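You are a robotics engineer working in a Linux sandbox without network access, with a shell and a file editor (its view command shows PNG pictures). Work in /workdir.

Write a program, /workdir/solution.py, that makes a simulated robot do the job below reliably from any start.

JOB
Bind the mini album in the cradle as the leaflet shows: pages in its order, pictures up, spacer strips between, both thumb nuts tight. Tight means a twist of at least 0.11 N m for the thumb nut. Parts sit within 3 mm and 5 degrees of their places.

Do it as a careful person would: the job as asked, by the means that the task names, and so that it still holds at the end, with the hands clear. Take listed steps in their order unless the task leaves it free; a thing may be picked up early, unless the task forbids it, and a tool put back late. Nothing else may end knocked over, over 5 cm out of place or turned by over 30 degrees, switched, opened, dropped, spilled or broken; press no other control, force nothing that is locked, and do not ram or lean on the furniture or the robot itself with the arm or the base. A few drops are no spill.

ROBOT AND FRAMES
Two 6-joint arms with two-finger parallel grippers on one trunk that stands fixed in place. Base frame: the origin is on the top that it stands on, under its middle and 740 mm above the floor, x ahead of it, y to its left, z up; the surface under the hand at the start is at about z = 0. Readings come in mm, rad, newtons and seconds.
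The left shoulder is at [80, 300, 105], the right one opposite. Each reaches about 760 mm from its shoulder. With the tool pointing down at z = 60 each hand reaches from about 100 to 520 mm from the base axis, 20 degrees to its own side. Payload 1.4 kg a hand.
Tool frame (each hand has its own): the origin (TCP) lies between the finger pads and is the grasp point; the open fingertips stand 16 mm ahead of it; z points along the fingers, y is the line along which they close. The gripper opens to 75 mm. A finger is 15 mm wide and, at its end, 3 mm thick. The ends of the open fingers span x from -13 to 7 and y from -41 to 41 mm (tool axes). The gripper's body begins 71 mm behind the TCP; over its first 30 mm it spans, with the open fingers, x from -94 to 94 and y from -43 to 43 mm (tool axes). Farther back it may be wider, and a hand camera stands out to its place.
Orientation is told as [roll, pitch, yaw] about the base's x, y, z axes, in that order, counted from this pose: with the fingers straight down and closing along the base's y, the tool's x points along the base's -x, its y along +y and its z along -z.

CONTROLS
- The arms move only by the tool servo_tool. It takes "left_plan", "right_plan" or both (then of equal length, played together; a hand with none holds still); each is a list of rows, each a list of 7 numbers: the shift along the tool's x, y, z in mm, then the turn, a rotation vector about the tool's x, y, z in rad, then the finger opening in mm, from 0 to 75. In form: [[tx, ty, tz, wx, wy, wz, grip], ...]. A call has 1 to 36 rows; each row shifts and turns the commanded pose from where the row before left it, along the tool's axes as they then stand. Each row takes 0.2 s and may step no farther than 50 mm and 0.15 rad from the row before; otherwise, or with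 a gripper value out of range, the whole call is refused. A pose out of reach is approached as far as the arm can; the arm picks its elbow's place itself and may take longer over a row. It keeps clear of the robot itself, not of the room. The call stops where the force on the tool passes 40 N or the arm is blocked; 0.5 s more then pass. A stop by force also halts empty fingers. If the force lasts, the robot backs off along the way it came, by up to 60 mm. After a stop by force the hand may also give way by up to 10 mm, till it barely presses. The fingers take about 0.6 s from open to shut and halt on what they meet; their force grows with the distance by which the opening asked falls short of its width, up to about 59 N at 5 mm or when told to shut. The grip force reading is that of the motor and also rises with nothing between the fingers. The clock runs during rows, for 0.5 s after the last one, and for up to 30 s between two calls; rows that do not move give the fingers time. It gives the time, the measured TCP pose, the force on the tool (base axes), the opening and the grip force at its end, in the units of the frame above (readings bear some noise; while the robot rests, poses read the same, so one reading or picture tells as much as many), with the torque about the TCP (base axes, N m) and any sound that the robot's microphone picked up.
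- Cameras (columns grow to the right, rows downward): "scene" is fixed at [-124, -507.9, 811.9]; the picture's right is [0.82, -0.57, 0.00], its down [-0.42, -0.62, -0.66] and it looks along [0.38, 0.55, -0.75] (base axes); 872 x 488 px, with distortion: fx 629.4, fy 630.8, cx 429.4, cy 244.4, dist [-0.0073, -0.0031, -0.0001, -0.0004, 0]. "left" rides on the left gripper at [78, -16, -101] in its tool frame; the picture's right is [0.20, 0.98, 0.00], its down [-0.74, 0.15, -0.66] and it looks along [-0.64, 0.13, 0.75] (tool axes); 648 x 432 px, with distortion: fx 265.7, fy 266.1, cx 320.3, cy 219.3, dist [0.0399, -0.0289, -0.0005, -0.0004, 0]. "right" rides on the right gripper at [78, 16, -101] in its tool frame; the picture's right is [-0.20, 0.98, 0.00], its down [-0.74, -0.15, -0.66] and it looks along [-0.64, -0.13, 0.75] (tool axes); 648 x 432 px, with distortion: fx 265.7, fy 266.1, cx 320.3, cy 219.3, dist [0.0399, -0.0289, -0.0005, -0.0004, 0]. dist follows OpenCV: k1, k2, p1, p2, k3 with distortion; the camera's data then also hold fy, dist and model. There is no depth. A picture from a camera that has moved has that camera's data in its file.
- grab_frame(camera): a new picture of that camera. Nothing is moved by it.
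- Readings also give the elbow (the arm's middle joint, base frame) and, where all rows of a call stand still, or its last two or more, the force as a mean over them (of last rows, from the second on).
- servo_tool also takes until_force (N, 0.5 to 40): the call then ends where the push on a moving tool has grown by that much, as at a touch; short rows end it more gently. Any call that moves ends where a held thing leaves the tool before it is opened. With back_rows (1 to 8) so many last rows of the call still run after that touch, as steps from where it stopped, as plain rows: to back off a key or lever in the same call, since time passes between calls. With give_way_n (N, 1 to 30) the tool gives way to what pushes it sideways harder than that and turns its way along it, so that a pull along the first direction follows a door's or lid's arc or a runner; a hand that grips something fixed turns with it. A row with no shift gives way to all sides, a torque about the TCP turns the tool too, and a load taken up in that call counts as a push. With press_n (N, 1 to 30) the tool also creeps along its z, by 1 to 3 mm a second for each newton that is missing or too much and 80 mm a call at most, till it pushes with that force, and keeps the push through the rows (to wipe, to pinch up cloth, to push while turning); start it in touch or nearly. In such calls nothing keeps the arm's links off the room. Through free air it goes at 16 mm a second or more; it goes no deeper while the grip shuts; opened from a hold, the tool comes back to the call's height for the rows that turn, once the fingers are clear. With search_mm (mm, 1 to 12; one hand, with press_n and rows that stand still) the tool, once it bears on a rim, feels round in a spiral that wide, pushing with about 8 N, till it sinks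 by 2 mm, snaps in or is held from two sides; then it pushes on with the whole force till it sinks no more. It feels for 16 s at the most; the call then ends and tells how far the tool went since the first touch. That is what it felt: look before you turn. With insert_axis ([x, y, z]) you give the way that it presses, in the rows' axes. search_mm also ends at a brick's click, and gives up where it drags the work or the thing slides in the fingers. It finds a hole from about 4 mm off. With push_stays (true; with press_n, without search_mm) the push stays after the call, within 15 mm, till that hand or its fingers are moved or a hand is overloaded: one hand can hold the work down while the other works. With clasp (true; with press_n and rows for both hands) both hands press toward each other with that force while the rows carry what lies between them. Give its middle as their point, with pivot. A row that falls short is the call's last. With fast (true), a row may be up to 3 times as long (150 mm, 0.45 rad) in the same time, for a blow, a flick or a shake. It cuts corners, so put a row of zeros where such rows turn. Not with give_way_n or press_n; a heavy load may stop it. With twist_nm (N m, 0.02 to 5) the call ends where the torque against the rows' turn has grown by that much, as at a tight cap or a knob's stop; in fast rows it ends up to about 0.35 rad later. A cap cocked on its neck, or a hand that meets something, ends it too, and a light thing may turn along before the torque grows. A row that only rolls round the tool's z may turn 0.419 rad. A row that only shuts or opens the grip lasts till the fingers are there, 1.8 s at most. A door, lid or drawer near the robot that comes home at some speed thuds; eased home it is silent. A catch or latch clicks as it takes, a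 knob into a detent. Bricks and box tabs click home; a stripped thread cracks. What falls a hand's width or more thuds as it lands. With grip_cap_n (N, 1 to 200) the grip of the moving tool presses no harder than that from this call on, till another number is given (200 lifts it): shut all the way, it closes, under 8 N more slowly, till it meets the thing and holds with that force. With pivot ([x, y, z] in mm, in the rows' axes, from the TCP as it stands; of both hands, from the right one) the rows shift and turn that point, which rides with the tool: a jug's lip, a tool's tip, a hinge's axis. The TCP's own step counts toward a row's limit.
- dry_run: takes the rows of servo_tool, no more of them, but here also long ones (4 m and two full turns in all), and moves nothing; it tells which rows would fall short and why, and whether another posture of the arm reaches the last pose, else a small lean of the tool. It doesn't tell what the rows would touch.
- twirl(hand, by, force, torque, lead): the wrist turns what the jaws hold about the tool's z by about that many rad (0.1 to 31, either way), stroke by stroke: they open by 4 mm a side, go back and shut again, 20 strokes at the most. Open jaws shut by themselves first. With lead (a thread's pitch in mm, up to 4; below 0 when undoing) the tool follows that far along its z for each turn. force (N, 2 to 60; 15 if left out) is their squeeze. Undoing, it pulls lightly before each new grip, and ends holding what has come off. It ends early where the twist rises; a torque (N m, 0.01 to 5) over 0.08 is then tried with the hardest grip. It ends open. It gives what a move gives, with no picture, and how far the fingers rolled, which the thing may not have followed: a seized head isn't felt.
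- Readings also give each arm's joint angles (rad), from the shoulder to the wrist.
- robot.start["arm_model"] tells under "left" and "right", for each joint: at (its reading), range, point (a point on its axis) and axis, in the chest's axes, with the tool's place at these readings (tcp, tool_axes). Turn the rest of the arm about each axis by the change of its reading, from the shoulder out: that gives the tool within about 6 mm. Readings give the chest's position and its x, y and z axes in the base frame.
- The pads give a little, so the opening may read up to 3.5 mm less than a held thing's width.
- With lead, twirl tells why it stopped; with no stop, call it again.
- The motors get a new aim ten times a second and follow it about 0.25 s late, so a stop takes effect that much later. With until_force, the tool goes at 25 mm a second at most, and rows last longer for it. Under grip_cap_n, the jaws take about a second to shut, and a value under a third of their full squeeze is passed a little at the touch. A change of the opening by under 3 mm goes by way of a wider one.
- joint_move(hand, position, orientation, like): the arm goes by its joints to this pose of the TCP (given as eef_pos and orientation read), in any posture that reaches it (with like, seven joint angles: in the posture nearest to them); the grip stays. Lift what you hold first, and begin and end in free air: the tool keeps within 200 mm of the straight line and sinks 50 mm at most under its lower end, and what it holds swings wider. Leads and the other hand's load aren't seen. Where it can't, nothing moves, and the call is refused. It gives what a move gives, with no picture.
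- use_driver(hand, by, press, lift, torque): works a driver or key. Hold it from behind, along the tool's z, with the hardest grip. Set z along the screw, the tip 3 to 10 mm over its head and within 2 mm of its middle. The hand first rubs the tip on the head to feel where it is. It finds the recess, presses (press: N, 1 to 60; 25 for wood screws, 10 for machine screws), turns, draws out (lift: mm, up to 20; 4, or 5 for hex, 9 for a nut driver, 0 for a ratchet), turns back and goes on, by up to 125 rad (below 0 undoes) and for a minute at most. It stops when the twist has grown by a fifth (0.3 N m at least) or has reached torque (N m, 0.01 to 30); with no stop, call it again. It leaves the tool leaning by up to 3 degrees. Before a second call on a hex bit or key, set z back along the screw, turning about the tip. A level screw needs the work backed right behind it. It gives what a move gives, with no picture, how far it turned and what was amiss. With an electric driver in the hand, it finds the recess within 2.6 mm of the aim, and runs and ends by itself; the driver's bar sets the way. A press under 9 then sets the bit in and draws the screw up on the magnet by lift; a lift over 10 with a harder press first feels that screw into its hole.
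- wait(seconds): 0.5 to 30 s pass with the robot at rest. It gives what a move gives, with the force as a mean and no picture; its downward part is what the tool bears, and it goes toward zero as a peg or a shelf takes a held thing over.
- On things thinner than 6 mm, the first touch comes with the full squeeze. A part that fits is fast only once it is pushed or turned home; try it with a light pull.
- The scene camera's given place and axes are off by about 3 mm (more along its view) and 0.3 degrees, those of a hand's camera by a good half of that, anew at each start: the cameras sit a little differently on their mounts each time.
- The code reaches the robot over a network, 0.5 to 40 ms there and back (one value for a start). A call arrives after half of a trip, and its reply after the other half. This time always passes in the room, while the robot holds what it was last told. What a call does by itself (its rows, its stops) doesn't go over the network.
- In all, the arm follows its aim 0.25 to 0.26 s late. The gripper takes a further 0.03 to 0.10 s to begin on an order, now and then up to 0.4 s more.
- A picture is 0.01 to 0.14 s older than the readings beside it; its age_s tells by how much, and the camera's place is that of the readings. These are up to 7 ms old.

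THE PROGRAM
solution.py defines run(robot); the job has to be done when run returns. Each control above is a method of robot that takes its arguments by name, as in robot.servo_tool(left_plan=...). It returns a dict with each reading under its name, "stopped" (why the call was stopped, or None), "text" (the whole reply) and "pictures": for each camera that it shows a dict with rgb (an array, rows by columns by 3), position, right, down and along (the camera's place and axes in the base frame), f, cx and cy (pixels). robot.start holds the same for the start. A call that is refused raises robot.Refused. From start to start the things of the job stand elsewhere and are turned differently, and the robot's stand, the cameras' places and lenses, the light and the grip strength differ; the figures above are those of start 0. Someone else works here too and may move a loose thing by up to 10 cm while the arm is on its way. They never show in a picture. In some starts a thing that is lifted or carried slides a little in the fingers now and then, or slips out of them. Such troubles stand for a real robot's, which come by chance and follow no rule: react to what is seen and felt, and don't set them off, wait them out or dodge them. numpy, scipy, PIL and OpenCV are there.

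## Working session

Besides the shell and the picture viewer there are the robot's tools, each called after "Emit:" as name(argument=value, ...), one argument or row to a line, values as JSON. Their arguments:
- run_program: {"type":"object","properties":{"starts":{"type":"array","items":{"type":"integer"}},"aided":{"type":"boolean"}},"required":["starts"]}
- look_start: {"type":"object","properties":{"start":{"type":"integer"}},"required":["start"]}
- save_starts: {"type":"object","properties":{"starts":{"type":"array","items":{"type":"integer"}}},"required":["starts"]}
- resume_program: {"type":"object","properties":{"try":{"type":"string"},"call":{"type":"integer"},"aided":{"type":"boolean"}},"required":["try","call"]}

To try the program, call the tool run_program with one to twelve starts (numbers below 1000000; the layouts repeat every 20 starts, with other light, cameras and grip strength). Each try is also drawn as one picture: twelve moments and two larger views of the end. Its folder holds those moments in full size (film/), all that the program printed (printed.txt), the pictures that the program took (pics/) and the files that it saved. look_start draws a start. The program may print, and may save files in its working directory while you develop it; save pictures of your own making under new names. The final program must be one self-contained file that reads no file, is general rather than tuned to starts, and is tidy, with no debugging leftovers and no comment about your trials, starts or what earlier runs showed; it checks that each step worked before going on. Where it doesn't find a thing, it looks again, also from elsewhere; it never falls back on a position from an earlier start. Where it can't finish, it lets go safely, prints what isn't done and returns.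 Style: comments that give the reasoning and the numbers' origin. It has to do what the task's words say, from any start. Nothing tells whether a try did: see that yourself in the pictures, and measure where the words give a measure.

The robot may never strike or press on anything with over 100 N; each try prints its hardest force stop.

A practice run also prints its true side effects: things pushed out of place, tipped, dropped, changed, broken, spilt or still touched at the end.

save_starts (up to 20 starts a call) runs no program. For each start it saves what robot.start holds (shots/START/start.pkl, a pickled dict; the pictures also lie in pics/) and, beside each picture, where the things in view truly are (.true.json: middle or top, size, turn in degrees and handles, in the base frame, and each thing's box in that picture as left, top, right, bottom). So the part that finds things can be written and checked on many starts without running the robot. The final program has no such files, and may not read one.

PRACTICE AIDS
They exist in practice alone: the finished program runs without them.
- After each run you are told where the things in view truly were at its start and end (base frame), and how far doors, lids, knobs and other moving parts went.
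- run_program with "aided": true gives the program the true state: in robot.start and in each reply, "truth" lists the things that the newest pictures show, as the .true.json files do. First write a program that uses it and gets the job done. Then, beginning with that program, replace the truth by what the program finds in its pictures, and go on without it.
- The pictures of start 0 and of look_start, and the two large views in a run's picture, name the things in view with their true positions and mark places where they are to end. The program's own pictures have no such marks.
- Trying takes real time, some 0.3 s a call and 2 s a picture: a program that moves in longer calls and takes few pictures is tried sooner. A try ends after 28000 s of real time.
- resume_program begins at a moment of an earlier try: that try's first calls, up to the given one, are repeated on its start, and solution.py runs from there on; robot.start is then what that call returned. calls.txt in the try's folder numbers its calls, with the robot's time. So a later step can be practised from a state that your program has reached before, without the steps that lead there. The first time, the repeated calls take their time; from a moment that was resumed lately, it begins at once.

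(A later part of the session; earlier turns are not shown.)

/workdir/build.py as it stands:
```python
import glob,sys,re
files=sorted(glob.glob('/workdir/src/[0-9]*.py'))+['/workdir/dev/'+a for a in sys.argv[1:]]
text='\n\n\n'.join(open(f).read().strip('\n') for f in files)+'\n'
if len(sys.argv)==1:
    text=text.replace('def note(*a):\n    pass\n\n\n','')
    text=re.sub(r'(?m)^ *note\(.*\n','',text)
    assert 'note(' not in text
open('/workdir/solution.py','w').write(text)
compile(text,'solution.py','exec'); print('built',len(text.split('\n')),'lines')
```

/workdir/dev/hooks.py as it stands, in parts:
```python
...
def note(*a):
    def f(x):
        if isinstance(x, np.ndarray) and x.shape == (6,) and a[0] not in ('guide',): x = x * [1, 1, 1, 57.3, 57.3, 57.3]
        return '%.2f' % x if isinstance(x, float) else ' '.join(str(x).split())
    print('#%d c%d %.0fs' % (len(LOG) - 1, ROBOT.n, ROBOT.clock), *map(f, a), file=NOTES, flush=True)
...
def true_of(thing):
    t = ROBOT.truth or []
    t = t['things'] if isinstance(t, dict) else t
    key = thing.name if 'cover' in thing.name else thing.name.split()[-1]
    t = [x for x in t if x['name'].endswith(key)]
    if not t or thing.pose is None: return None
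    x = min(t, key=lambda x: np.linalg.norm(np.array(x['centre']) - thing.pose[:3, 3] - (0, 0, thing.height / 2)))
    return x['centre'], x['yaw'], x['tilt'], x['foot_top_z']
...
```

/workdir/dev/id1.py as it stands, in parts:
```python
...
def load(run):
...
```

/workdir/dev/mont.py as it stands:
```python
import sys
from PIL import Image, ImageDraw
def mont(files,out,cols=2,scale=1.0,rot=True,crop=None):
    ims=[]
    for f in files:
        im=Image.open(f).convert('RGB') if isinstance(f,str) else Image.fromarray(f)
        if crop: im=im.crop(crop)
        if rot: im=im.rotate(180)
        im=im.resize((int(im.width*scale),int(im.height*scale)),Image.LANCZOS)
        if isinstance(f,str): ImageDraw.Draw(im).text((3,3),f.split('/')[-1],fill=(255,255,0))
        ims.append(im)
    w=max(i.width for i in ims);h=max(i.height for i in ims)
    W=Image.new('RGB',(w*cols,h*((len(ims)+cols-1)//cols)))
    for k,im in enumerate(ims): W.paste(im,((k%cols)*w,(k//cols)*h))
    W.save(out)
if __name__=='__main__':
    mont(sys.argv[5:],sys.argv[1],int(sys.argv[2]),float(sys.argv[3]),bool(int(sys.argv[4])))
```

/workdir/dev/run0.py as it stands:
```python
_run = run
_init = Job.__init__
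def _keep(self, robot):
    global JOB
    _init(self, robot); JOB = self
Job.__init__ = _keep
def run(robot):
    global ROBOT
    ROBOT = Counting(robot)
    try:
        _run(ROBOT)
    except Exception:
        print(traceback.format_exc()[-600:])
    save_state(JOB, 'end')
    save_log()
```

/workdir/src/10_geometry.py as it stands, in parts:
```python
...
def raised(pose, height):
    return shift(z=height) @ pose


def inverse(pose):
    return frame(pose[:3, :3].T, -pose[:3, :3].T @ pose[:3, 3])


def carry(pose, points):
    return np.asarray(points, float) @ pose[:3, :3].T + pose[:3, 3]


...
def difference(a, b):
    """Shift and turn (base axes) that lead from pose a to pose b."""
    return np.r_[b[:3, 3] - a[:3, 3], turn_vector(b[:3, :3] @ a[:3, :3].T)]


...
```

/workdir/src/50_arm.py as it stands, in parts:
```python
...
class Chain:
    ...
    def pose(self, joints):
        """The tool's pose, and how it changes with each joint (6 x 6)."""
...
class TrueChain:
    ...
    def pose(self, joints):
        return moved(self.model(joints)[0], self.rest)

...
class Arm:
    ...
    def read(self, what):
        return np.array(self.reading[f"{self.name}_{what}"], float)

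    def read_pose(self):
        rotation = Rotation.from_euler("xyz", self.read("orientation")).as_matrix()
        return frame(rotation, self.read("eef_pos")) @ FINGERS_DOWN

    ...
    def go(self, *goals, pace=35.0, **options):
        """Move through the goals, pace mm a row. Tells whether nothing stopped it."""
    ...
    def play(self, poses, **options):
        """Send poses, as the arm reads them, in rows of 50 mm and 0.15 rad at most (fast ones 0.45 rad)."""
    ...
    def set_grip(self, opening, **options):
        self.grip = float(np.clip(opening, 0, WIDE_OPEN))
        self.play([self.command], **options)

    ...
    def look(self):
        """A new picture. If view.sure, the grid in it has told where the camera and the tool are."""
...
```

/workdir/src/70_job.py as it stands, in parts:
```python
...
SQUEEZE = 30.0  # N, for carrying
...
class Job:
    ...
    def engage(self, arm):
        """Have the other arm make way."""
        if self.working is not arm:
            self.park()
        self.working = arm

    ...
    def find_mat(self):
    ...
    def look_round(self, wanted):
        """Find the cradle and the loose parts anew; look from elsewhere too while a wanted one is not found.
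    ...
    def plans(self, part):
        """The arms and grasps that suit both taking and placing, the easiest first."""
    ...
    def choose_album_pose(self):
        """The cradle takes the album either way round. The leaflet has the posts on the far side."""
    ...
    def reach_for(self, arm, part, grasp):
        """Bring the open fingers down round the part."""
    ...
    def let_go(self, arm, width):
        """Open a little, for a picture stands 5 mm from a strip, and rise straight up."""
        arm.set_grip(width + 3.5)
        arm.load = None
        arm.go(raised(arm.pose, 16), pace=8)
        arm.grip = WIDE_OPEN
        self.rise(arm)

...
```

View /workdir/pics/v1.png

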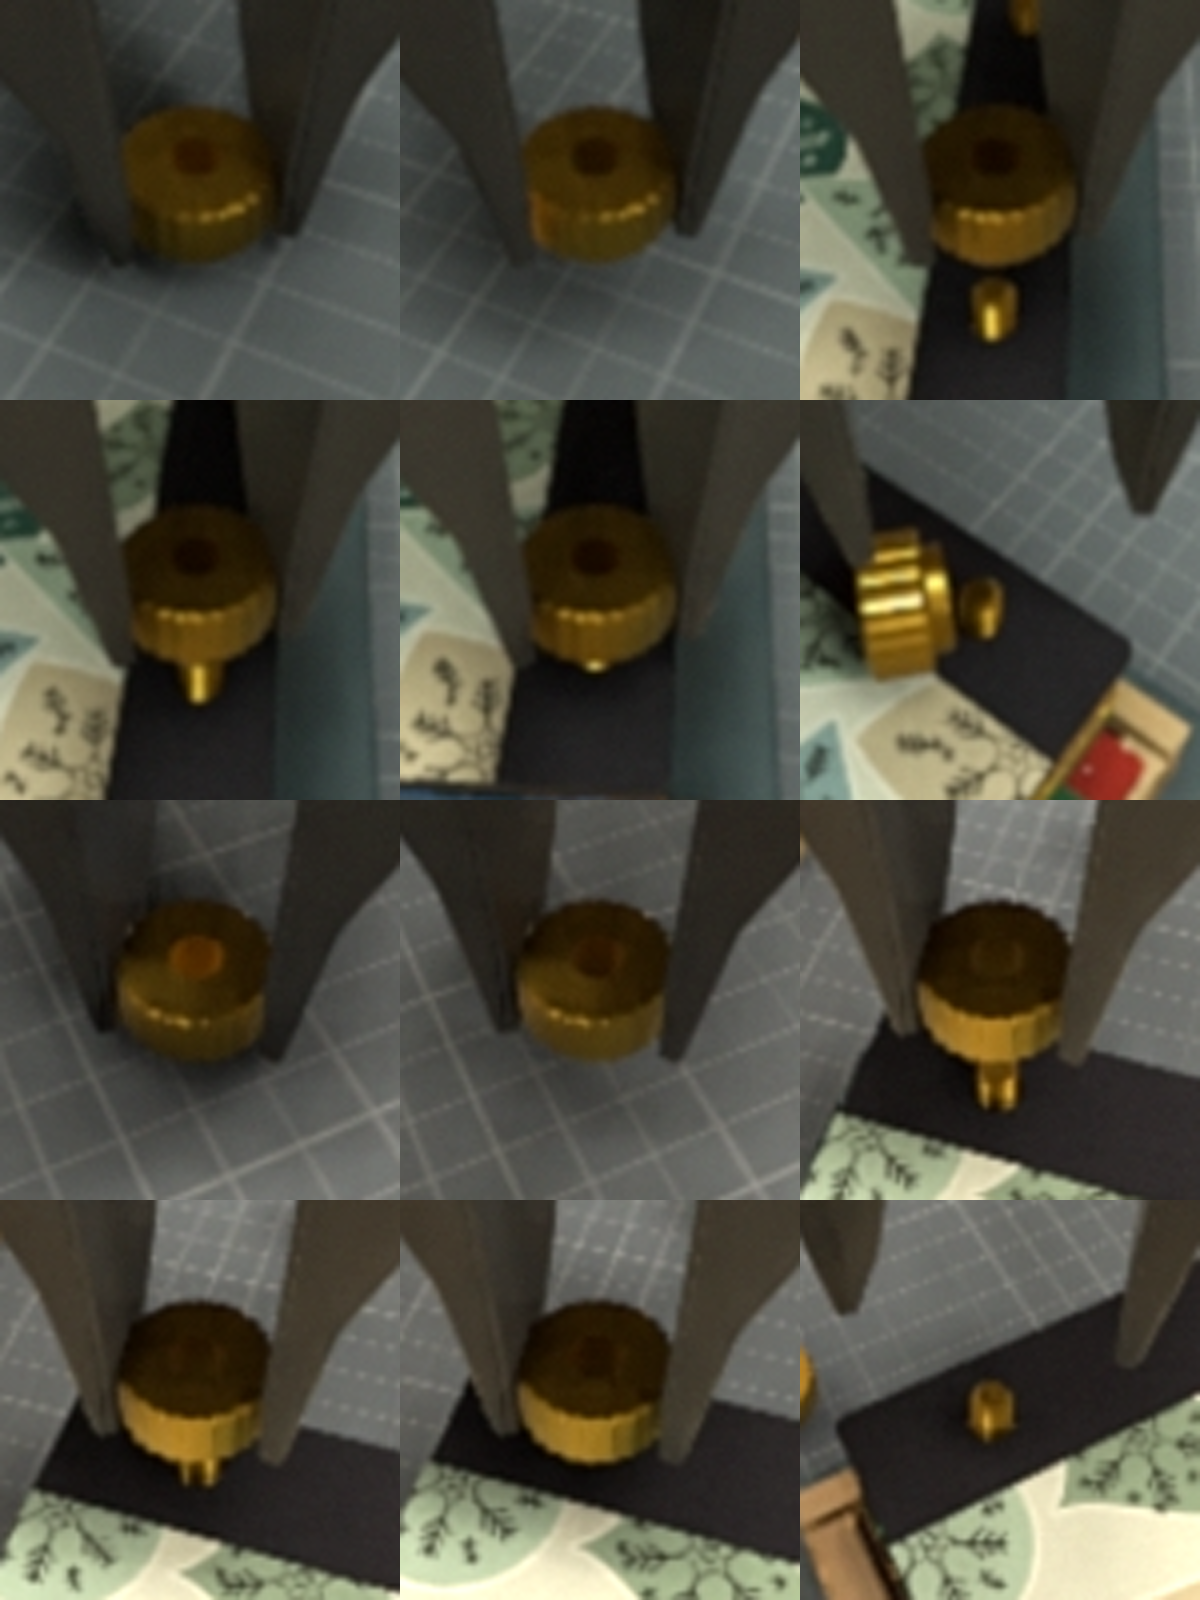

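```bash
cd /workdir; export PYTHONPATH=$PYTHONPATH:/workdir/dev; cat > /tmp/v2.py <<'E'
from lib import *
import os
for d in sorted(glob.glob('runs/04[3-9]_start*')):
    L=sum((pickle.load(open(f,'rb')) for f in sorted(glob.glob(d+'/views*.pkl'))),[])
    for k,v in enumerate(L):
        if v['where']=='see_lying<take' and v['truth']:
            def nut(v):
                t=v['truth'] if not isinstance(v['truth'],dict) else v['truth']['things']
                t=[x for x in t if 'nut' in x['name']]
                if not t: return None
                return min(t,key=lambda x:np.linalg.norm(np.array(x['centre'])-v['tool'][:3,3]))
            a,b,c=nut(L[k-1]),nut(v),nut(L[k+1])
            loc=lambda n,v: carry(inverse(v['tool']),n['centre'])
            print(d[5:],v['h'][0],k,'tipz %.1f %.1f'%(L[k-1]['tool'][2,3]-16,v['tool'][2,3]-16),'lean %.2f'%v['tool'][2,0],'before',loc(a,L[k-1]).round(1),'foot',b['foot_top_z'][0],'d',np.array(b['centre'])-a['centre'],'lifted',loc(c,L[k+1]).round(1),'est',carry(L[k+1]['in_hand'],(0,0,6)).round(1), 'op',v['opening'])
E
python /tmp/v2.py
```

```text
046_start24 l 143 tipz 9.1 9.5 lean -0.00 before [-1.2  1.4 11.1] foot 9.0 d [ 1. -1.  1.] lifted [-1.2  0.2 10.7] est [-1.   0.3 11.6] op 18.9
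046_start24 l 182 tipz 10.3 9.0 lean 0.00 before [-1.2  0.6 12.3] foot 8.0 d [0. 0. 0.] lifted [-1.5  0.  11. ] est [-0.2 -0.2 11.1] op 18.9
046_start25 l 195 tipz 8.9 8.4 lean -0.00 before [-0.5  0.2 10.9] foot 8.0 d [-1. -1.  0.] lifted [-0.4 -0.4 10.2] est [-0.2 -0.1 10.6] op 18.9
046_start25 l 245 tipz 10.4 9.5 lean -0.00 before [-1.  -0.6 12.4] foot 8.0 d [0. 0. 0.] lifted [-1.4 -0.1 11.9] est [-0.7 -0.1 11.7] op 19.1
046_start35 l 153 tipz 8.8 8.7 lean -0.00 before [-1.8  1.3 10.8] foot 8.0 d [ 1. -1.  0.] lifted [-2.4  0.7 10.3] est [-1.4  0.3 10.8] op 18.7
046_start35 l 193 tipz 10.2 9.9 lean 0.01 before [-1.5  0.5 12.2] foot 8.0 d [0. 0. 0.] lifted [-2.1  0.4 12.2] est [-0.8 -0.  12. ] op 18.8
046_start36 l 149 tipz 10.4 10.2 lean -0.01 before [-0.1 -1.1 12.5] foot 8.0 d [1. 0. 0.] lifted [-0.6 -0.2 12.2] est [ 0.4  0.  12.3] op 18.9
046_start36 l 209 tipz 9.6 9.5 lean 0.00 before [-1.8 -0.4 11.7] foot 8.0 d [0. 0. 0.] lifted [-2.3 -0.5 11.7] est [-1.1  0.3 11.6] op 18.8
046_start37 l 153 tipz 9.2 8.6 lean 0.00 before [ 0.8 -1.6 11.2] foot 8.0 d [0. 1. 0.] lifted [ 0.7  0.1 10.4] est [ 0.  -0.1 10.7] op 18.7
046_start37 r 199 tipz 8.9 8.3 lean -0.00 before [ 0.2  0.4 10.9] foot 8.0 d [0. 1. 0.] lifted [-0.3 -0.3 10.4] est [-0.2 -0.1 10.4] op 19.0
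046_start38 l 159 tipz 10.1 9.7 lean -0.00 before [-2.   0.5 12.1] foot 8.0 d [0. 0. 0.] lifted [-2.1  0.3 11.2] est [-0.1 -0.2 11.7] op 18.7
046_start38 r 203 tipz 9.6 9.2 lean 0.00 before [-0.6 -3.3 11.6] foot 8.0 d [-1.  1.  0.] lifted [-1.2 -2.  10.8] est [-0.6 -0.  11.2] op 18.8
046_start42 r 149 tipz 9.0 9.0 lean 0.00 before [-0.5  0.1 11. ] foot 8.0 d [ 0. -1.  0.] lifted [-0.4 -0.8 11.1] est [-0.5 -0.1 11.1] op 18.7
046_start42 r 197 tipz 10.1 9.7 lean -0.00 before [-0.3 -0.7 12.1] foot 8.0 d [0. 0. 0.] lifted [-0.4 -0.7 12.1] est [-0.1  0.  11.8] op 19.0
046_start43 l 174 tipz 10.5 9.1 lean -0.00 before [ 0.4 -0.4 12.5] foot 9.0 d [ 1. -1.  1.] lifted [ 0.1 -0.8 10.5] est [-0.5  0.  11.2] op 18.7
046_start43 r 223 tipz 9.7 9.5 lean -0.12 before [ 1.3  1.6 11.6] foot 8.0 d [0. 0. 0.] lifted [ 3.4 -0.2 12.5] est [ 0.9  0.  11.6] op 18.7
046_start46 l 150 tipz 10.0 9.1 lean -0.01 before [-0.1 -0.7 12. ] foot 9.0 d [ 1. -1.  1.] lifted [-0.3 -1.   9.6] est [-0.1  0.4 11.2] op 18.7
046_start46 r 197 tipz 9.8 8.9 lean -0.00 before [ 0.3 -0.1 11.8] foot 9.0 d [1. 1. 1.] lifted [ 0.2 -0.5 10.2] est [-0.5 -0.2 11. ] op 18.8
046_start51 l 156 tipz 7.9 10.3 lean -0.01 before [-1.3 -0.7  9.9] foot 10.0 d [1. 0. 2.] lifted [-1.2  0.2 10.7] est [-1.7  0.1 12.4] op 18.8
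046_start51 l 201 tipz 10.0 10.5 lean -0.01 before [-0.8  0.8 12. ] foot 8.0 d [0. 0. 0.] lifted [ 0.4 -0.2 12.5] est [ 1.3  0.1 12.6] op 18.8
046_start55 l 156 tipz 10.0 10.8 lean -0.00 before [-2.5  1.4 12. ] foot 8.0 d [0. 0. 0.] lifted [-1.3  1.  12.6] est [-0.2 -0.2 12.9] op 18.7
046_start55 l 200 tipz 9.8 9.4 lean -0.00 before [-2.4  1.2 11.8] foot 8.0 d [0. 0. 0.] lifted [-2.4  0.6 11.5] est [-0.7  0.2 11.5] op 19.0
046_start58 r 144 tipz 9.2 8.8 lean 0.00 before [ 0.7  0.3 11.2] foot 8.0 d [0. 0. 0.] lifted [-0.5  0.1 10.8] est [-0.8  0.  10.9] op 18.7
046_start58 l 189 tipz 8.3 8.6 lean 0.00 before [-0.4 -1.1 10.3] foot 8.0 d [1. 0. 0.] lifted [-0.3 -0.6  9.3] est [-0.3 -0.1 10.8] op 18.6
047_start59 l 168 tipz 9.5 9.2 lean 0.00 before [ 0.3  0.5 11.5] foot 8.0 d [0. 0. 0.] lifted [-0.1  0.2 11. ] est [ 0.   0.1 11.3] op 18.6
047_start59 l 215 tipz 8.5 11.1 lean -0.01 before [-1.3  0.4 10.5] foot 8.0 d [0. 0. 0.] lifted [ 0.3  0.7 13.6] est [ 0.8 -0.1 13.3] op 18.9
047_start61 l 150 tipz 9.5 7.8 lean 0.00 before [-0.8  0.6 11.5] foot 8.0 d [0. 0. 0.] lifted [-0.9 -0.6  9.6] est [ 0.3 -0.   9.9] op 18.5
047_start61 l 197 tipz 9.4 8.9 lean 0.00 before [-1.3 -1.  11.4] foot 8.0 d [0. 0. 0.] lifted [-0.9 -0.3 11.2] est [-0.4  0.4 11. ] op 18.7
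047_start62 r 150 tipz 10.2 9.3 lean 0.00 before [ 2.6 -0.4 12.2] foot 8.0 d [-1.  1.  0.] lifted [ 2.8  0.3 11.6] est [ 0.1  0.  11.4] op 19.0
047_start62 r 191 tipz 9.9 9.6 lean 0.00 before [ 2.5  1.3 11.9] foot 8.0 d [0. 0. 0.] lifted [ 2.2 -0.1 11.1] est [ 0.3  0.  11.8] op 18.9
047_start63 r 154 tipz 8.7 10.3 lean -0.13 before [ 0.7  0.4 10.7] foot 10.0 d [2. 0. 2.] lifted [ 0.5  0.7 11.3] est [-1.6 -0.4 12.7] op 18.6
047_start63 l 201 tipz 9.1 9.3 lean 0.00 before [ 0.2 -1.3 11.1] foot 8.0 d [0. 0. 0.] lifted [ 0.9 -0.5 11.4] est [ 0.6 -0.3 11.4] op 18.8
047_start64 l 163 tipz 10.0 9.4 lean -0.00 before [-1.2  2.2 12. ] foot 8.0 d [ 0. -1.  0.] lifted [-1.7  0.3 11.4] est [-0.5  0.1 11.5] op 18.5
047_start64 l 204 tipz 8.1 9.1 lean -0.00 before [-2.5  0.5 10.1] foot 8.0 d [0. 0. 0.] lifted [-1.5  0.8 11.2] est [-0.2 -0.2 11.2] op 18.8
047_start69 r 146 tipz 9.1 9.2 lean 0.00 before [ 0.6  0.5 11.1] foot 8.0 d [0. 0. 0.] lifted [ 0.5 -0.  11.4] est [-0.2 -0.1 11.3] op 18.4
047_start69 r 190 tipz 9.0 8.7 lean -0.00 before [ 0.3 -0.1 11. ] foot 9.0 d [0. 0. 1.] lifted [-0.1  0.3  9.5] est [-0.4 -0.1 10.8] op 19.0
047_start73 l 155 tipz 9.4 8.7 lean 0.00 before [ 2.  -1.4 11.4] foot 8.0 d [0. 0. 0.] lifted [ 2.7  0.  10.9] est [ 1.1  0.1 10.8] op 18.6
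047_start73 l 193 tipz 9.3 10.5 lean -0.00 before [-0.5 -1.  11.2] foot 9.0 d [1. 0. 1.] lifted [ 1.2 -1.5 12.2] est [-1.1  0.4 12.7] op 18.6
047_start75 l 164 tipz 9.2 10.0 lean -0.00 before [-2.1  1.9 11.2] foot 8.0 d [0. 0. 0.] lifted [-1.3  1.1 11.5] est [ 0.6 -0.1 12. ] op 18.5
047_start75 l 206 tipz 8.3 8.8 lean -0.00 before [-1.7  0.9 10.3] foot 8.0 d [0. 0. 0.] lifted [ 0.   0.6 11.1] est [ 1.1  0.1 10.9] op 18.8
047_start76 l 151 tipz 9.4 10.1 lean -0.00 before [ 0.4 -2.1 11.4] foot 9.0 d [ 1. -1.  1.] lifted [ 1.  -2.7 11. ] est [-0.7  0.1 12.2] op 18.7
047_start76 l 192 tipz 10.3 9.8 lean -0.00 before [ 1.7 -2.  12.3] foot 8.0 d [0. 0. 0.] lifted [ 1.8 -1.8 12.3] est [ 1.1  0.1 11.9] op 18.7
048_start59 l 152 tipz 10.0 9.7 lean -0.00 before [ 0.3  1.1 12. ] foot 8.0 d [-1. -1.  0.] lifted [-0.3  0.4 11.3] est [ 0.   0.1 11.9] op 18.5
048_start59 l 194 tipz 10.6 9.9 lean -0.00 before [ 0.2 -0.2 12.6] foot 8.0 d [1. 0. 0.] lifted [ 0.1  0.1 11.9] est [ 0.3 -0.1 12.1] op 18.6
048_start60 r 147 tipz 9.8 8.9 lean -0.00 before [ 0.8 -0.2 11.8] foot 9.0 d [0. 2. 1.] lifted [ 0.2  0.2 10.5] est [-0.7 -0.1 11. ] op 18.8
048_start60 l 200 tipz 9.7 9.4 lean -0.00 before [ 0.1 -0.9 11.7] foot 8.0 d [0. 0. 0.] lifted [-0.4 -1.  11.3] est [-0.4  0.2 11.5] op 18.4
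048_start65 l 152 tipz 9.3 10.8 lean -0.01 before [-1.1 -0.6 11.3] foot 9.0 d [ 0. -1.  1.] lifted [-0.1 -0.3 11.8] est [-0.   0.5 12.9] op 18.9
048_start65 l 196 tipz 10.3 10.0 lean -0.01 before [-0.9 -0.6 12.4] foot 8.0 d [0. 0. 0.] lifted [-0.2 -0.7 11.5] est [ 0.2  0.4 12.1] op 19.2
048_start66 l 170 tipz 9.8 9.4 lean -0.00 before [ 0.6 -1.2 11.8] foot 8.0 d [1. 0. 0.] lifted [ 0.2 -1.1 11.8] est [ 0.6  0.1 11.5] op 18.6
048_start66 r 220 tipz 9.7 8.4 lean -0.00 before [ 0.4 -2.5 11.7] foot 8.0 d [-1.  1.  0.] lifted [ 1.  -1.2 10.2] est [ 0.1  0.  10.5] op 18.8
048_start67 r 159 tipz 8.6 9.1 lean -0.12 before [-1.   0.8 10.8] foot 8.0 d [1. 0. 1.] lifted [-1.2  0.5 10.6] est [-1.  -0.  11.3] op 18.7
048_start67 l 200 tipz 9.0 10.1 lean -0.00 before [-0.4 -0.6 11. ] foot 8.0 d [0. 0. 0.] lifted [ 0.7  0.1 11.6] est [-0.1  0.1 12.2] op 18.9
048_start72 l 150 tipz 9.7 10.7 lean -0.01 before [-1.   1.2 11.7] foot 10.0 d [ 1. -2.  3.] lifted [-0.9  0.3  9.5] est [-2.9  0.5 12.9] op 18.8
048_start72 l 200 tipz 9.6 10.0 lean -0.01 before [ 0.7  0.2 11.5] foot 8.0 d [0. 0. 0.] lifted [ 1.3  0.1 11.6] est [ 1.9  0.2 12.1] op 18.8
048_start79 l 166 tipz 8.8 8.5 lean 0.00 before [-0.3  1.4 10.8] foot 8.0 d [0. 0. 0.] lifted [-0.2 -0.1 10.1] est [ 0.1  0.5 10.7] op 18.7
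048_start79 l 205 tipz 10.5 10.0 lean -0.00 before [ 0.5 -0.2 12.5] foot 8.0 d [0. 0. 0.] lifted [ 0.3 -0.4 12.1] est [ 0.7 -0.3 12.2] op 18.4
048_start79 l 224 tipz 9.0 9.2 lean 0.00 before [ 1.1  0.3 11. ] foot 8.0 d [ 0. -1.  0.] lifted [ 1.   0.  10.6] est [ 0.8  0.3 11.3] op 18.6
048_start81 l 143 tipz 9.8 8.8 lean 0.00 before [-2.3  0.4 11.8] foot 8.0 d [0. 0. 0.] lifted [-2.5 -0.3 11.2] est [-0.6  0.4 10.9] op 19.0
048_start81 l 183 tipz 9.4 9.2 lean -0.00 before [-3.   1.8 11.4] foot 8.0 d [ 0. -2.  0.] lifted [-2.4 -0.2 10.7] est [-0.3  0.3 11.3] op 18.4
048_start92 l 185 tipz 9.2 10.8 lean -0.01 before [ 1.1 -1.5 11.2] foot 8.0 d [0. 0. 0.] lifted [ 2.4 -1.  12.7] est [ 2.1  0.1 13. ] op 18.5
048_start92 l 225 tipz 9.2 9.7 lean -0.00 before [-0.3 -1.2 11.2] foot 8.0 d [1. 1. 0.] lifted [ 0.7 -0.7 11.6] est [ 0.3  0.2 11.9] op 18.7
048_start93 l 149 tipz 10.6 10.7 lean -0.01 before [ 1.   0.  12.6] foot 8.0 d [0. 0. 0.] lifted [ 1.  -0.4 12.5] est [ 1.7 -0.1 12.7] op 18.6
048_start93 l 185 tipz 10.2 9.8 lean -0.00 before [-1.2 -1.2 12.2] foot 8.0 d [0. 1. 0.] lifted [-1.3 -0.8 11.5] est [-0.4 -0.  11.9] op 19.2
048_start95 l 148 tipz 9.3 9.3 lean -0.00 before [ 0.5 -0.3 11.3] foot 8.0 d [0. 0. 0.] lifted [ 0.3 -0.3 11.5] est [ 0.8 -0.  11.4] op 18.5
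048_start95 l 192 tipz 9.9 9.7 lean -0.00 before [-0.5 -0.1 11.9] foot 8.0 d [0. 0. 0.] lifted [-0.8 -0.8 11.5] est [-0.5 -0.1 11.8] op 18.9
048_start99 l 162 tipz 9.8 8.8 lean 0.01 before [ 0.4  1.1 11.8] foot 8.0 d [0. 0. 0.] lifted [-0.3  0.2 10.7] est [-0.3  0.1 11. ] op 18.6
048_start99 l 212 tipz 8.3 9.7 lean -0.00 before [-0.3 -0.7 10.3] foot 10.0 d [1. 0. 2.] lifted [-0.9  0.2  9.5] est [-2.  -0.2 11.7] op 18.7
049_start160 l 141 tipz 10.1 9.7 lean -0.00 before [-0.6 -0.6 12.1] foot 8.0 d [0. 0. 0.] lifted [ 0.3 -1.2 12. ] est [ 0.6 -0.  11.8] op 18.6
049_start160 r 181 tipz 9.9 9.3 lean 0.00 before [ 0.1  1.4 11.9] foot 8.0 d [ 1. -1.  0.] lifted [ 0.6 -0.2 11.1] est [ 0.1 -0.1 11.4] op 18.6
049_start161 l 151 tipz 9.8 9.6 lean 0.00 before [-1.5  0.6 11.8] foot 8.0 d [ 0. -1.  0.] lifted [-0.9 -0.4 11.5] est [ 0.1  0.2 11.8] op 18.7
049_start161 l 192 tipz 10.0 9.1 lean 0.01 before [-0.9 -0.3 12. ] foot 8.0 d [0. 0. 0.] lifted [-1.2 -0.7 10.7] est [-0.4  0.3 11.3] op 18.8
049_start162 r 139 tipz 9.9 9.4 lean -0.00 before [-1.3 -3.1 11.9] foot 8.0 d [0. 1. 0.] lifted [-2.2 -2.2 11.3] est [ 0.  -0.1 11.5] op 18.9
049_start162 r 181 tipz 9.0 9.0 lean 0.00 before [-0.7 -0.8 11. ] foot 8.0 d [ 1. -1.  0.] lifted [-0.4 -2.2 10.4] est [ 0.2 -0.1 11.2] op 18.9
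049_start163 r 142 tipz 8.6 9.8 lean -0.12 before [-1.8 -0.6 10.9] foot 9.0 d [1. 0. 1.] lifted [-1.7 -1.2 11.3] est [-1.1 -0.3 12.1] op 18.4
049_start163 l 187 tipz 8.6 8.3 lean -0.00 before [-2.4  1.3 10.6] foot 8.0 d [ 0. -1.  0.] lifted [-1.8  0.8 10.3] est [-0.3  0.3 10.5] op 18.7
049_start164 l 150 tipz 10.5 10.0 lean 0.00 before [ 0.   0.  12.5] foot 8.0 d [ 0. -1.  0.] lifted [-0.2  0.2 12.4] est [-0.1  0.2 12.1] op 18.6
049_start164 l 187 tipz 9.3 9.4 lean 0.00 before [-0.3 -0.2 11.3] foot 9.0 d [0. 0. 2.] lifted [-0.3 -0.2  9.3] est [-1.5  0.3 11.5] op 18.7
049_start165 l 169 tipz 9.0 11.1 lean -0.00 before [-1.8 -0.  11. ] foot 11.0 d [ 1. -1.  3.] lifted [-1.9 -0.1 10.1] est [-2.5  0.3 13.3] op 19.0
049_start165 l 185 tipz 9.5 9.3 lean 0.00 before [ 0.  -0.8 11.5] foot 8.0 d [0. 0. 0.] lifted [-0.7 -1.2 10.8] est [ 0.1  0.1 11.4] op 18.7
049_start165 l 234 tipz 9.2 10.0 lean -0.00 before [-2.8  0.2 11.2] foot 8.0 d [0. 0. 0.] lifted [-2.   0.4 11.8] est [-0.2  0.2 12.1] op 18.8
049_start166 l 146 tipz 10.2 9.9 lean 0.00 before [-1.1 -0.7 12.2] foot 8.0 d [0. 0. 0.] lifted [-1.8 -0.7 12.3] est [-0.1  0.1 12. ] op 19.0
049_start166 l 184 tipz 9.0 9.4 lean -0.00 before [-2.3 -0.7 11. ] foot 8.0 d [0. 0. 0.] lifted [-1.1 -0.9 11.6] est [-0.3 -0.  11.5] op 18.7
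049_start167 r 169 tipz 9.2 11.2 lean -0.12 before [-0.2 -0.7 11.3] foot 10.0 d [1. 1. 2.] lifted [-0.4  0.2 11.2] est [-2.1 -0.2 13.7] op 18.9
049_start168 l 155 tipz 8.6 9.1 lean -0.00 before [-2.4  1.4 10.6] foot 8.0 d [1. 0. 0.] lifted [-1.5  0.9 10.5] est [ 0.6  0.  11.3] op 18.9
049_start168 l 198 tipz 10.0 9.5 lean -0.00 before [-0.3  1.4 12. ] foot 8.0 d [0. 0. 0.] lifted [-0.3  0.3 11.5] est [ 1.1  0.  11.6] op 18.8
049_start169 r 141 tipz 8.9 8.7 lean -0.00 before [ 0.7  1.1 10.9] foot 8.0 d [0. 1. 0.] lifted [ 0.3  1.1 10.1] est [-0.6 -0.2 10.8] op 18.5
049_start169 r 182 tipz 9.2 8.7 lean -0.00 before [ 0.5  2.4 11.1] foot 8.0 d [1. 0. 0.] lifted [ 0.5  1.7 10.2] est [-0.8  0.1 10.8] op 18.7
049_start170 l 155 tipz 8.4 8.5 lean -0.00 before [-1.3  0.  10.4] foot 8.0 d [0. 0. 0.] lifted [-0.9  0.5 10.1] est [ 0.2  0.3 10.7] op 18.7
049_start170 r 204 tipz 9.7 10.8 lean -0.01 before [-0.5 -1.8 11.7] foot 8.0 d [0. 0. 0.] lifted [ 0.5 -1.  12.9] est [ 1.3  0.1 13. ] op 18.5
049_start171 l 141 tipz 9.0 11.5 lean -0.01 before [-0.7  1.  11. ] foot 8.0 d [0. 0. 0.] lifted [ 0.9  0.1 13.2] est [ 2.1  0.1 13.6] op 18.6
049_start171 l 182 tipz 10.2 10.0 lean 0.00 before [-1.2  0.6 12.2] foot 8.0 d [0. 0. 0.] lifted [-2.   0.2 11.7] est [-0.6 -0.2 12.2] op 18.7
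```

```bash
cd /workdir; cat > dev/grip1.py <<'E'
def _grip_test(job):
    job.find_mat(); job.look_round(job.nuts); job.choose_album_pose()
    for trial in range(10):
        nut = job.nuts[trial % 2]
        plan = next(job.plans(nut)); arm = plan.arm; job.engage(arm)
        up = (0, 0, 1.5, 1.5, -1, -1, 0, 0, 1.5, 1.5)[trial]
        nut.pose = plan.pose
        job.reach_for(arm, nut, raised(plan.grasp, up))
        r0 = arm.read_pose(); out = ['up %.1f tip %.1f' % (up, arm.pose[2, 3] - 16), 'lag', difference(r0, arm.command)[:3].round(1), 'f', arm.read('contact_force')[2]]
        def show(tag):
            arm.look()
            out.extend([tag, difference(r0, arm.read_pose())[:3].round(1), 'f', arm.read('contact_force')[2], 'foot', true_of(nut)[3][0]])
        if trial >= 6:
            arm.play([arm.command]); show('| rest')
        arm.set_grip(0, grip_cap_n=SQUEEZE); show('| shut')
        arm.go(raised(arm.pose, -4), pace=3); show('| press')
        note('G', *out)
        arm.go(raised(arm.pose, 0.5), pace=3)
        job.let_go(arm, nut.width + 4)
Job.bind = _grip_test
E
python build.py hooks.py run0.py grip1.py
```

```text
built 1996 lines
```

Emit:
run_program(
  starts=[165,167,171,72],
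  aided=true,
)

```text
start 165: the program ran to its end; ended at 193 s after 178 calls; force stops 0; side effects: none; picture: runs/050_start165/film.png
truly, at the start (base frame, mm): binding cradle middle [280.0, 70.0, 23.0], turned -90.0 degrees; post cover middle [275.0, -245.0, 42.0], turned -90.0 degrees; spacer strip middle [232.0, -95.0, 22.0], turned -89.0 degrees; album page middle [385.0, 231.0, 23.0], turned -87.0 degrees; spacer strip middle [286.0, -95.0, 22.0], turned -92.0 degrees; album page middle [275.0, 381.0, 23.0], turned -89.0 degrees; spacer strip middle [340.0, -95.0, 22.0], turned -90.0 degrees; album page middle [385.0, 381.0, 23.0], turned -91.0 degrees; spacer strip middle [394.0, -95.0, 22.0], turned -88.0 degrees; album page middle [275.0, 231.0, 23.0], turned -93.0 degrees; spacer strip middle [448.0, -95.0, 22.0], turned -91.0 degrees; patterned cover middle [385.0, -245.0, 22.0], turned -92.0 degrees; thumb nut middle [410.0, 105.0, 14.0], turned 90.0 degrees; thumb nut middle [410.0, 35.0, 14.0], turned 90.0 degrees; drying rest middle [330.0, 235.0, 14.0], turned -90.0 degrees; drying rest middle [330.0, -245.0, 14.0], turned -90.0 degrees
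truly, at the end (base frame, mm): binding cradle middle [280.0, 70.0, 23.0], turned -90.0 degrees; post cover middle [275.0, -245.0, 42.0], turned -90.0 degrees; spacer strip middle [232.0, -95.0, 22.0], turned -89.0 degrees; album page middle [385.0, 231.0, 23.0], turned -87.0 degrees; spacer strip middle [286.0, -95.0, 22.0], turned -92.0 degrees; album page middle [275.0, 381.0, 23.0], turned -89.0 degrees; spacer strip middle [340.0, -95.0, 22.0], turned -90.0 degrees; album page middle [385.0, 381.0, 23.0], turned -91.0 degrees; spacer strip middle [394.0, -95.0, 22.0], turned -88.0 degrees; album page middle [275.0, 231.0, 23.0], turned -93.0 degrees; spacer strip middle [448.0, -95.0, 22.0], turned -91.0 degrees; patterned cover middle [385.0, -245.0, 22.0], turned -92.0 degrees; thumb nut middle [412.0, 106.0, 14.0], turned 90.0 degrees; thumb nut middle [415.0, 31.0, 14.0], turned 90.0 degrees; drying rest middle [330.0, 385.0, 14.0], turned -90.0 degrees; drying rest middle [330.0, -245.0, 14.0], turned -90.0 degrees
Not done: post cover, patterned cover, red page, yellow page, green page, blue page, spacer strip, spacer strip, spacer strip, spacer strip, spacer strip, thumb nut, thumb nut.

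start 167: the program ran to its end; ended at 62 s after 25 calls; force stops 0; side effects: none; picture: runs/050_start167/film.png
truly, at the start (base frame, mm): binding cradle middle [280.0, 20.0, 23.0], turned -90.0 degrees; post cover middle [275.0, -295.0, 42.0], turned -90.0 degrees; spacer strip middle [232.0, -145.0, 22.0], turned -89.0 degrees; album page middle [385.0, 181.0, 23.0], turned -87.0 degrees; spacer strip middle [286.0, -145.0, 22.0], turned -92.0 degrees; album page middle [275.0, 331.0, 23.0], turned -89.0 degrees; spacer strip middle [340.0, -145.0, 22.0], turned -90.0 degrees; album page middle [385.0, 331.0, 23.0], turned -91.0 degrees; spacer strip middle [394.0, -145.0, 22.0], turned -88.0 degrees; album page middle [275.0, 181.0, 23.0], turned -93.0 degrees; spacer strip middle [448.0, -145.0, 22.0], turned -91.0 degrees; patterned cover middle [385.0, -295.0, 22.0], turned -92.0 degrees; thumb nut middle [410.0, 55.0, 14.0], turned 90.0 degrees; thumb nut middle [423.0, -20.0, 14.0], turned 135.0 degrees; drying rest middle [330.0, -295.0, 14.0], turned -90.0 degrees; drying rest middle [330.0, 335.0, 14.0], turned -90.0 degrees
truly, at the end (base frame, mm): binding cradle middle [280.0, 20.0, 23.0], turned -90.0 degrees; post cover middle [275.0, -295.0, 42.0], turned -90.0 degrees; spacer strip middle [232.0, -145.0, 22.0], turned -89.0 degrees; album page middle [385.0, 181.0, 23.0], turned -87.0 degrees; spacer strip middle [286.0, -145.0, 22.0], turned -92.0 degrees; album page middle [275.0, 331.0, 23.0], turned -89.0 degrees; spacer strip middle [340.0, -145.0, 22.0], turned -90.0 degrees; album page middle [385.0, 331.0, 23.0], turned -91.0 degrees; spacer strip middle [394.0, -145.0, 22.0], turned -88.0 degrees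; album page middle [275.0, 181.0, 23.0], turned -93.0 degrees; spacer strip middle [448.0, -145.0, 22.0], turned -91.0 degrees; patterned cover middle [385.0, -295.0, 22.0], turned -92.0 degrees; thumb nut middle [410.0, 55.0, 14.0], turned 90.0 degrees; thumb nut middle [443.0, 48.0, 14.0], turned 127.0 degrees; drying rest middle [330.0, 335.0, 14.0], turned -90.0 degrees; drying rest middle [330.0, -295.0, 14.0], turned -90.0 degrees
Stopped: the thumb nut is no longer where it was.
Not done: post cover, patterned cover, red page, yellow page, green page, blue page, spacer strip, spacer strip, spacer strip, spacer strip, spacer strip, thumb nut, thumb nut.

start 171: the program ran to its end; ended at 191 s after 181 calls; force stops 0; side effects: none; picture: runs/050_start171/film.png
truly, at the start (base frame, mm): binding cradle middle [230.0, 20.0, 23.0], turned -90.0 degrees; post cover middle [225.0, -295.0, 42.0], turned -90.0 degrees; spacer strip middle [182.0, -145.0, 22.0], turned -89.0 degrees; album page middle [335.0, 181.0, 23.0], turned -87.0 degrees; spacer strip middle [236.0, -145.0, 22.0], turned -92.0 degrees; album page middle [225.0, 331.0, 23.0], turned -89.0 degrees; spacer strip middle [290.0, -145.0, 22.0], turned -90.0 degrees; album page middle [335.0, 331.0, 23.0], turned -91.0 degrees; spacer strip middle [344.0, -145.0, 22.0], turned -88.0 degrees; album page middle [225.0, 181.0, 23.0], turned -93.0 degrees; spacer strip middle [398.0, -145.0, 22.0], turned -91.0 degrees; patterned cover middle [335.0, -295.0, 22.0], turned -92.0 degrees; thumb nut middle [360.0, 55.0, 14.0], turned 90.0 degrees; thumb nut middle [360.0, -15.0, 14.0], turned 90.0 degrees; drying rest middle [280.0, 335.0, 14.0], turned -90.0 degrees;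 drying rest middle [280.0, -295.0, 14.0], turned -90.0 degrees
truly, at the end (base frame, mm): binding cradle middle [230.0, 20.0, 23.0], turned -90.0 degrees; post cover middle [225.0, -295.0, 42.0], turned -90.0 degrees; spacer strip middle [182.0, -145.0, 22.0], turned -89.0 degrees; album page middle [335.0, 181.0, 23.0], turned -87.0 degrees; spacer strip middle [236.0, -145.0, 22.0], turned -92.0 degrees; album page middle [225.0, 331.0, 23.0], turned -89.0 degrees; spacer strip middle [290.0, -145.0, 22.0], turned -90.0 degrees; album page middle [335.0, 331.0, 23.0], turned -91.0 degrees; spacer strip middle [344.0, -145.0, 22.0], turned -88.0 degrees; album page middle [225.0, 181.0, 23.0], turned -93.0 degrees; spacer strip middle [398.0, -145.0, 22.0], turned -91.0 degrees; patterned cover middle [335.0, -295.0, 22.0], turned -92.0 degrees; thumb nut middle [363.0, 50.0, 14.0], turned 92.0 degrees; thumb nut middle [364.0, -18.0, 14.0], turned 89.0 degrees; drying rest middle [280.0, 335.0, 14.0], turned -90.0 degrees; drying rest middle [280.0, -295.0, 14.0], turned -90.0 degrees
Not done: post cover, patterned cover, red page, yellow page, green page, blue page, spacer strip, spacer strip, spacer strip, spacer strip, spacer strip, thumb nut, thumb nut.

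start 72: the program ran to its end; ended at 191 s after 180 calls; force stops 0; side effects: none; picture: runs/050_start72/film.png
truly, at the start (base frame, mm): binding cradle middle [240.0, 9.0, 23.0], turned 165.0 degrees; post cover middle [225.0, -295.0, 42.0], turned -90.0 degrees; spacer strip middle [182.0, -145.0, 22.0], turned -89.0 degrees; album page middle [335.0, 181.0, 23.0], turned -87.0 degrees; spacer strip middle [236.0, -145.0, 22.0], turned -92.0 degrees; album page middle [225.0, 331.0, 23.0], turned -89.0 degrees; spacer strip middle [290.0, -145.0, 22.0], turned -90.0 degrees; album page middle [335.0, 331.0, 23.0], turned -91.0 degrees; spacer strip middle [344.0, -145.0, 22.0], turned -88.0 degrees; album page middle [225.0, 181.0, 23.0], turned -93.0 degrees; spacer strip middle [398.0, -145.0, 22.0], turned -91.0 degrees; patterned cover middle [335.0, -295.0, 22.0], turned -92.0 degrees; thumb nut middle [360.0, 55.0, 14.0], turned 90.0 degrees; thumb nut middle [360.0, -15.0, 14.0], turned 90.0 degrees; drying rest middle [280.0, 335.0, 14.0], turned -90.0 degrees; drying rest middle [280.0, -295.0, 14.0], turned -90.0 degrees
truly, at the end (base frame, mm): binding cradle middle [240.0, 9.0, 23.0], turned 165.0 degrees; post cover middle [225.0, -295.0, 42.0], turned -90.0 degrees; spacer strip middle [182.0, -145.0, 22.0], turned -89.0 degrees; album page middle [335.0, 181.0, 23.0], turned -87.0 degrees; spacer strip middle [236.0, -145.0, 22.0], turned -92.0 degrees; album page middle [225.0, 331.0, 23.0], turned -89.0 degrees; spacer strip middle [290.0, -145.0, 22.0], turned -90.0 degrees; album page middle [335.0, 331.0, 23.0], turned -91.0 degrees; spacer strip middle [344.0, -145.0, 22.0], turned -88.0 degrees; album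 page middle [225.0, 181.0, 23.0], turned -93.0 degrees; spacer strip middle [398.0, -145.0, 22.0], turned -91.0 degrees; patterned cover middle [335.0, -295.0, 22.0], turned -92.0 degrees; thumb nut middle [362.0, 53.0, 14.0], turned 92.0 degrees; thumb nut middle [370.0, -25.0, 14.0], turned 90.0 degrees; drying rest middle [280.0, 335.0, 14.0], turned -90.0 degrees; drying rest middle [280.0, -295.0, 14.0], turned -90.0 degrees
Not done: post cover, patterned cover, red page, yellow page, green page, blue page, spacer strip, spacer strip, spacer strip, spacer strip, spacer strip, thumb nut, thumb nut.
```

```bash
cd /workdir; grep -h " G " runs/050_start*/notes.txt | cut -d' ' -f5- | cut -c1-220
```

```text
up 0.0 tip 8.6 lag [ 0.2 -0.2 0.3] f 1.90 | shut [ 1. -0.6 2.5] f 4.20 foot 8.00 | press [ 1.3 -0.4 2. ] f 7.60 foot 8.00
up 0.0 tip 8.9 lag [ 0.3 -0.2 0.4] f 2.00 | shut [ 0.4 -0.9 0.7] f 3.30 foot 8.00 | press [ 0.5 -0.9 0. ] f 9.60 foot 8.00
up 1.5 tip 11.0 lag [ 0.5 0.2 -0. ] f 0.40 | shut [ 0.7 -0.8 1.7] f -1.20 foot 11.00 | press [ 1. -0.9 -0.3] f -0.30 foot 9.00
up 1.5 tip 12.0 lag [ 0.2 -0.1 -0.8] f 1.60 | shut [ 0.3 0.1 -1.1] f 0.10 foot 8.00 | press [-0.1 -0.7 -1.9] f 10.00 foot 8.00
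up -1.0 tip 8.0 lag [ 0.5 -0.2 -0. ] f 5.00 | shut [ 0.6 -0.4 0.2] f 4.50 foot 8.00 | press [ 0.5 -0.3 -0.8] f 9.80 foot 8.00
up -1.0 tip 8.6 lag [ 0.4 -0.6 -0.2] f 0.00 | shut [-0.1 0.3 -0.1] f -0.40 foot 8.00 | press [-0.1 0.2 -0.8] f 10.50 foot 8.00
up 0.0 tip 8.8 lag [ 0.7 -0.3 0.3] f 1.10 | rest [0. 0. 0.] f 1.60 foot 8.00 | shut [ 1.2 -0.7 1.5] f -1.40 foot 11.00 | press [ 1.3 -0.7 -1.2] f 1.10 foot 8.00
up 0.0 tip 9.4 lag [ 0.4 -0.4 -0.1] f -1.30 | rest [0. 0. 0.1] f -0.30 foot 8.00 | shut [ 0.2 0. -0.7] f 0.60 foot 8.00 | press [ 0.1 -0.1 -2. ] f 8.10 foot 8.00
up 1.5 tip 11.2 lag [ 0.1 0.2 -0. ] f 0.30 | rest [0. 0. 0.] f 1.30 foot 8.00 | shut [0.1 0.1 0.6] f 0.00 foot 9.00 | press [ 0.5 -0.5 -0.7] f 6.20 foot 8.00
up 1.5 tip 11.6 lag [ 0.4 -0.2 -0.1] f 1.80 | rest [0.2 0.1 0. ] f 0.40 foot 8.00 | shut [ 1.3 -0.5 -0.3] f 3.30 foot 8.00 | press [ 1.4 -0.1 -1. ] f 5.90 foot 8.00
up 0.0 tip 9.6 lag [0.1 0.2 0.1] f -0.70 | shut [0.3 0.1 0.4] f 0.00 foot 8.00 | press [ 0.3 -0.2 -0.7] f 2.30 foot 8.00
up 0.0 tip 8.4 lag [-0.4 -0.1 0.4] f 1.10 | shut [-0.4 -0.3 0. ] f -1.30 foot 8.00 | press [-0.7 -0.5 -1.1] f 9.20 foot 8.00
up 1.5 tip 10.3 lag [-0.1 0.6 0.5] f -1.30 | shut [ 0. 0.1 -0.1] f 1.40 foot 8.00 | press [-0.1 0.1 -0.9] f 7.20 foot 8.00
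up 1.5 tip 11.3 lag [-0.4 0.1 -0.5] f 2.60 | shut [ 0.1 -0.4 -1.2] f 0.90 foot 9.00 | press [ 0.5 -0.7 -3.3] f 4.10 foot 8.00
up -1.0 tip 9.3 lag [-0. 0.2 -0.5] f 1.50 | shut [ 0.5 -1.2 -0.3] f 1.40 foot 9.00 | press [ 0.5 -0.9 -1.6] f 7.30 foot 8.00
up -1.0 tip 7.9 lag [-0.9 0.1 -0.2] f 0.80 | shut [ 0.5 -0.5 0.2] f 0.20 foot 9.00 | press [ 0.7 -0.3 -0.7] f 7.50 foot 8.00
up 0.0 tip 9.4 lag [ 0.1 -0.1 0.1] f -0.90 | rest [0. 0. 0.] f -1.30 foot 8.00 | shut [0.1 0.2 0. ] f -0.30 foot 8.00 | press [ 0.4 0. -0.8] f 3.50 foot 8.00
up 0.0 tip 10.2 lag [ 0.2 0.1 -0.6] f 2.20 | rest [ 0. 0. -0.1] f 1.20 foot 8.00 | shut [ 0.1 0.3 -1.1] f 0.40 foot 9.00 | press [ 0.2 0.2 -3. ] f 8.80 foot 8.00
up 1.5 tip 10.7 lag [-0.4 0.5 -0.1] f 2.00 | rest [-0.1 0.1 -0.1] f 1.10 foot 8.00 | shut [ 0.9 0.1 -0.7] f 0.00 foot 9.00 | press [ 1.3 -0.1 -2.4] f 9.60 foot 8.00
up 1.5 tip 11.2 lag [ 0. 0.6 -0.2] f 0.50 | rest [-0.1 0. -0.5] f 1.60 foot 8.00 | shut [ 0.4 0.2 -0.5] f 0.00 foot 8.00 | press [ 0.7 -0.5 -1.5] f 7.90 foot 8.00
up 0.0 tip 8.6 lag [ 0.3 -0.7 0.8] f 1.20 | shut [ 0.5 -0.8 1.7] f -1.00 foot 10.00 | press [ 0.6 -0.8 -0.8] f 1.70 foot 8.00
up 0.0 tip 8.9 lag [ 0.5 -0.4 0.3] f 1.80 | shut [ 0.3 -0.5 0.4] f 0.50 foot 8.00 | press [ 0.6 -0.3 -0.5] f 9.00 foot 8.00
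up 1.5 tip 11.3 lag [ 0.6 -0.2 -0.6] f 1.40 | shut [ 0.3 -0.9 -0.1] f 2.90 foot 8.00 | press [ 0.8 -0.7 -0.9] f 8.60 foot 8.00
up 1.5 tip 11.2 lag [ 0.3 -0. -0.4] f 1.60 | shut [ 1.2 -0.4 -0.1] f 0.80 foot 8.00 | press [ 1.4 -0.4 -1.3] f 2.70 foot 8.00
up -1.0 tip 8.1 lag [ 0.1 -0.6 0.1] f 2.80 | shut [ 0.8 -0.8 0.8] f 0.20 foot 9.00 | press [ 1. -1.3 -0.4] f 4.30 foot 8.00
up -1.0 tip 9.2 lag [-0.2 -0.2 -0.5] f 1.60 | shut [-0.1 0.1 -0.8] f -0.50 foot 8.00 | press [-0.2 -0.1 -2. ] f 8.80 foot 8.00
up 0.0 tip 8.2 lag [ 0.5 -0.7 0.7] f -1.20 | rest [ 0.1 -0.3 0.3] f -1.60 foot 8.00 | shut [ 1.9 -2.4 2.5] f 1.00 foot 10.00 | press [ 2.6 -3.3 -0.1] f -1.70 foot 8.00
up 0.0 tip 9.7 lag [-0.2 0.5 -0.4] f -0.10 | rest [0.1 0. 0. ] f -0.70 foot 8.00 | shut [-0.1 0.1 -0.2] f 0.50 foot 8.00 | press [ 0. 0.4 -0.9] f 8.80 foot 8.00
up 1.5 tip 10.3 lag [-0.5 0.4 0.1] f -1.70 | rest [ 0.1 -0.1 0.1] f -1.70 foot 8.00 | shut [ 0.4 -0.7 1.4] f -1.90 foot 12.00 | press [ 1. -1.3 -1.8] f -1.80 foot 9.00
up 1.5 tip 10.3 lag [ 0. -0.1 0.6] f -2.10 | rest [ 0.1 -0.1 0. ] f -1.20 foot 8.00 | shut [ 1.6 -0.6 0.7] f 1.30 foot 9.00 | press [ 1.9 -0.1 -0.8] f 3.70 foot 8.00
```

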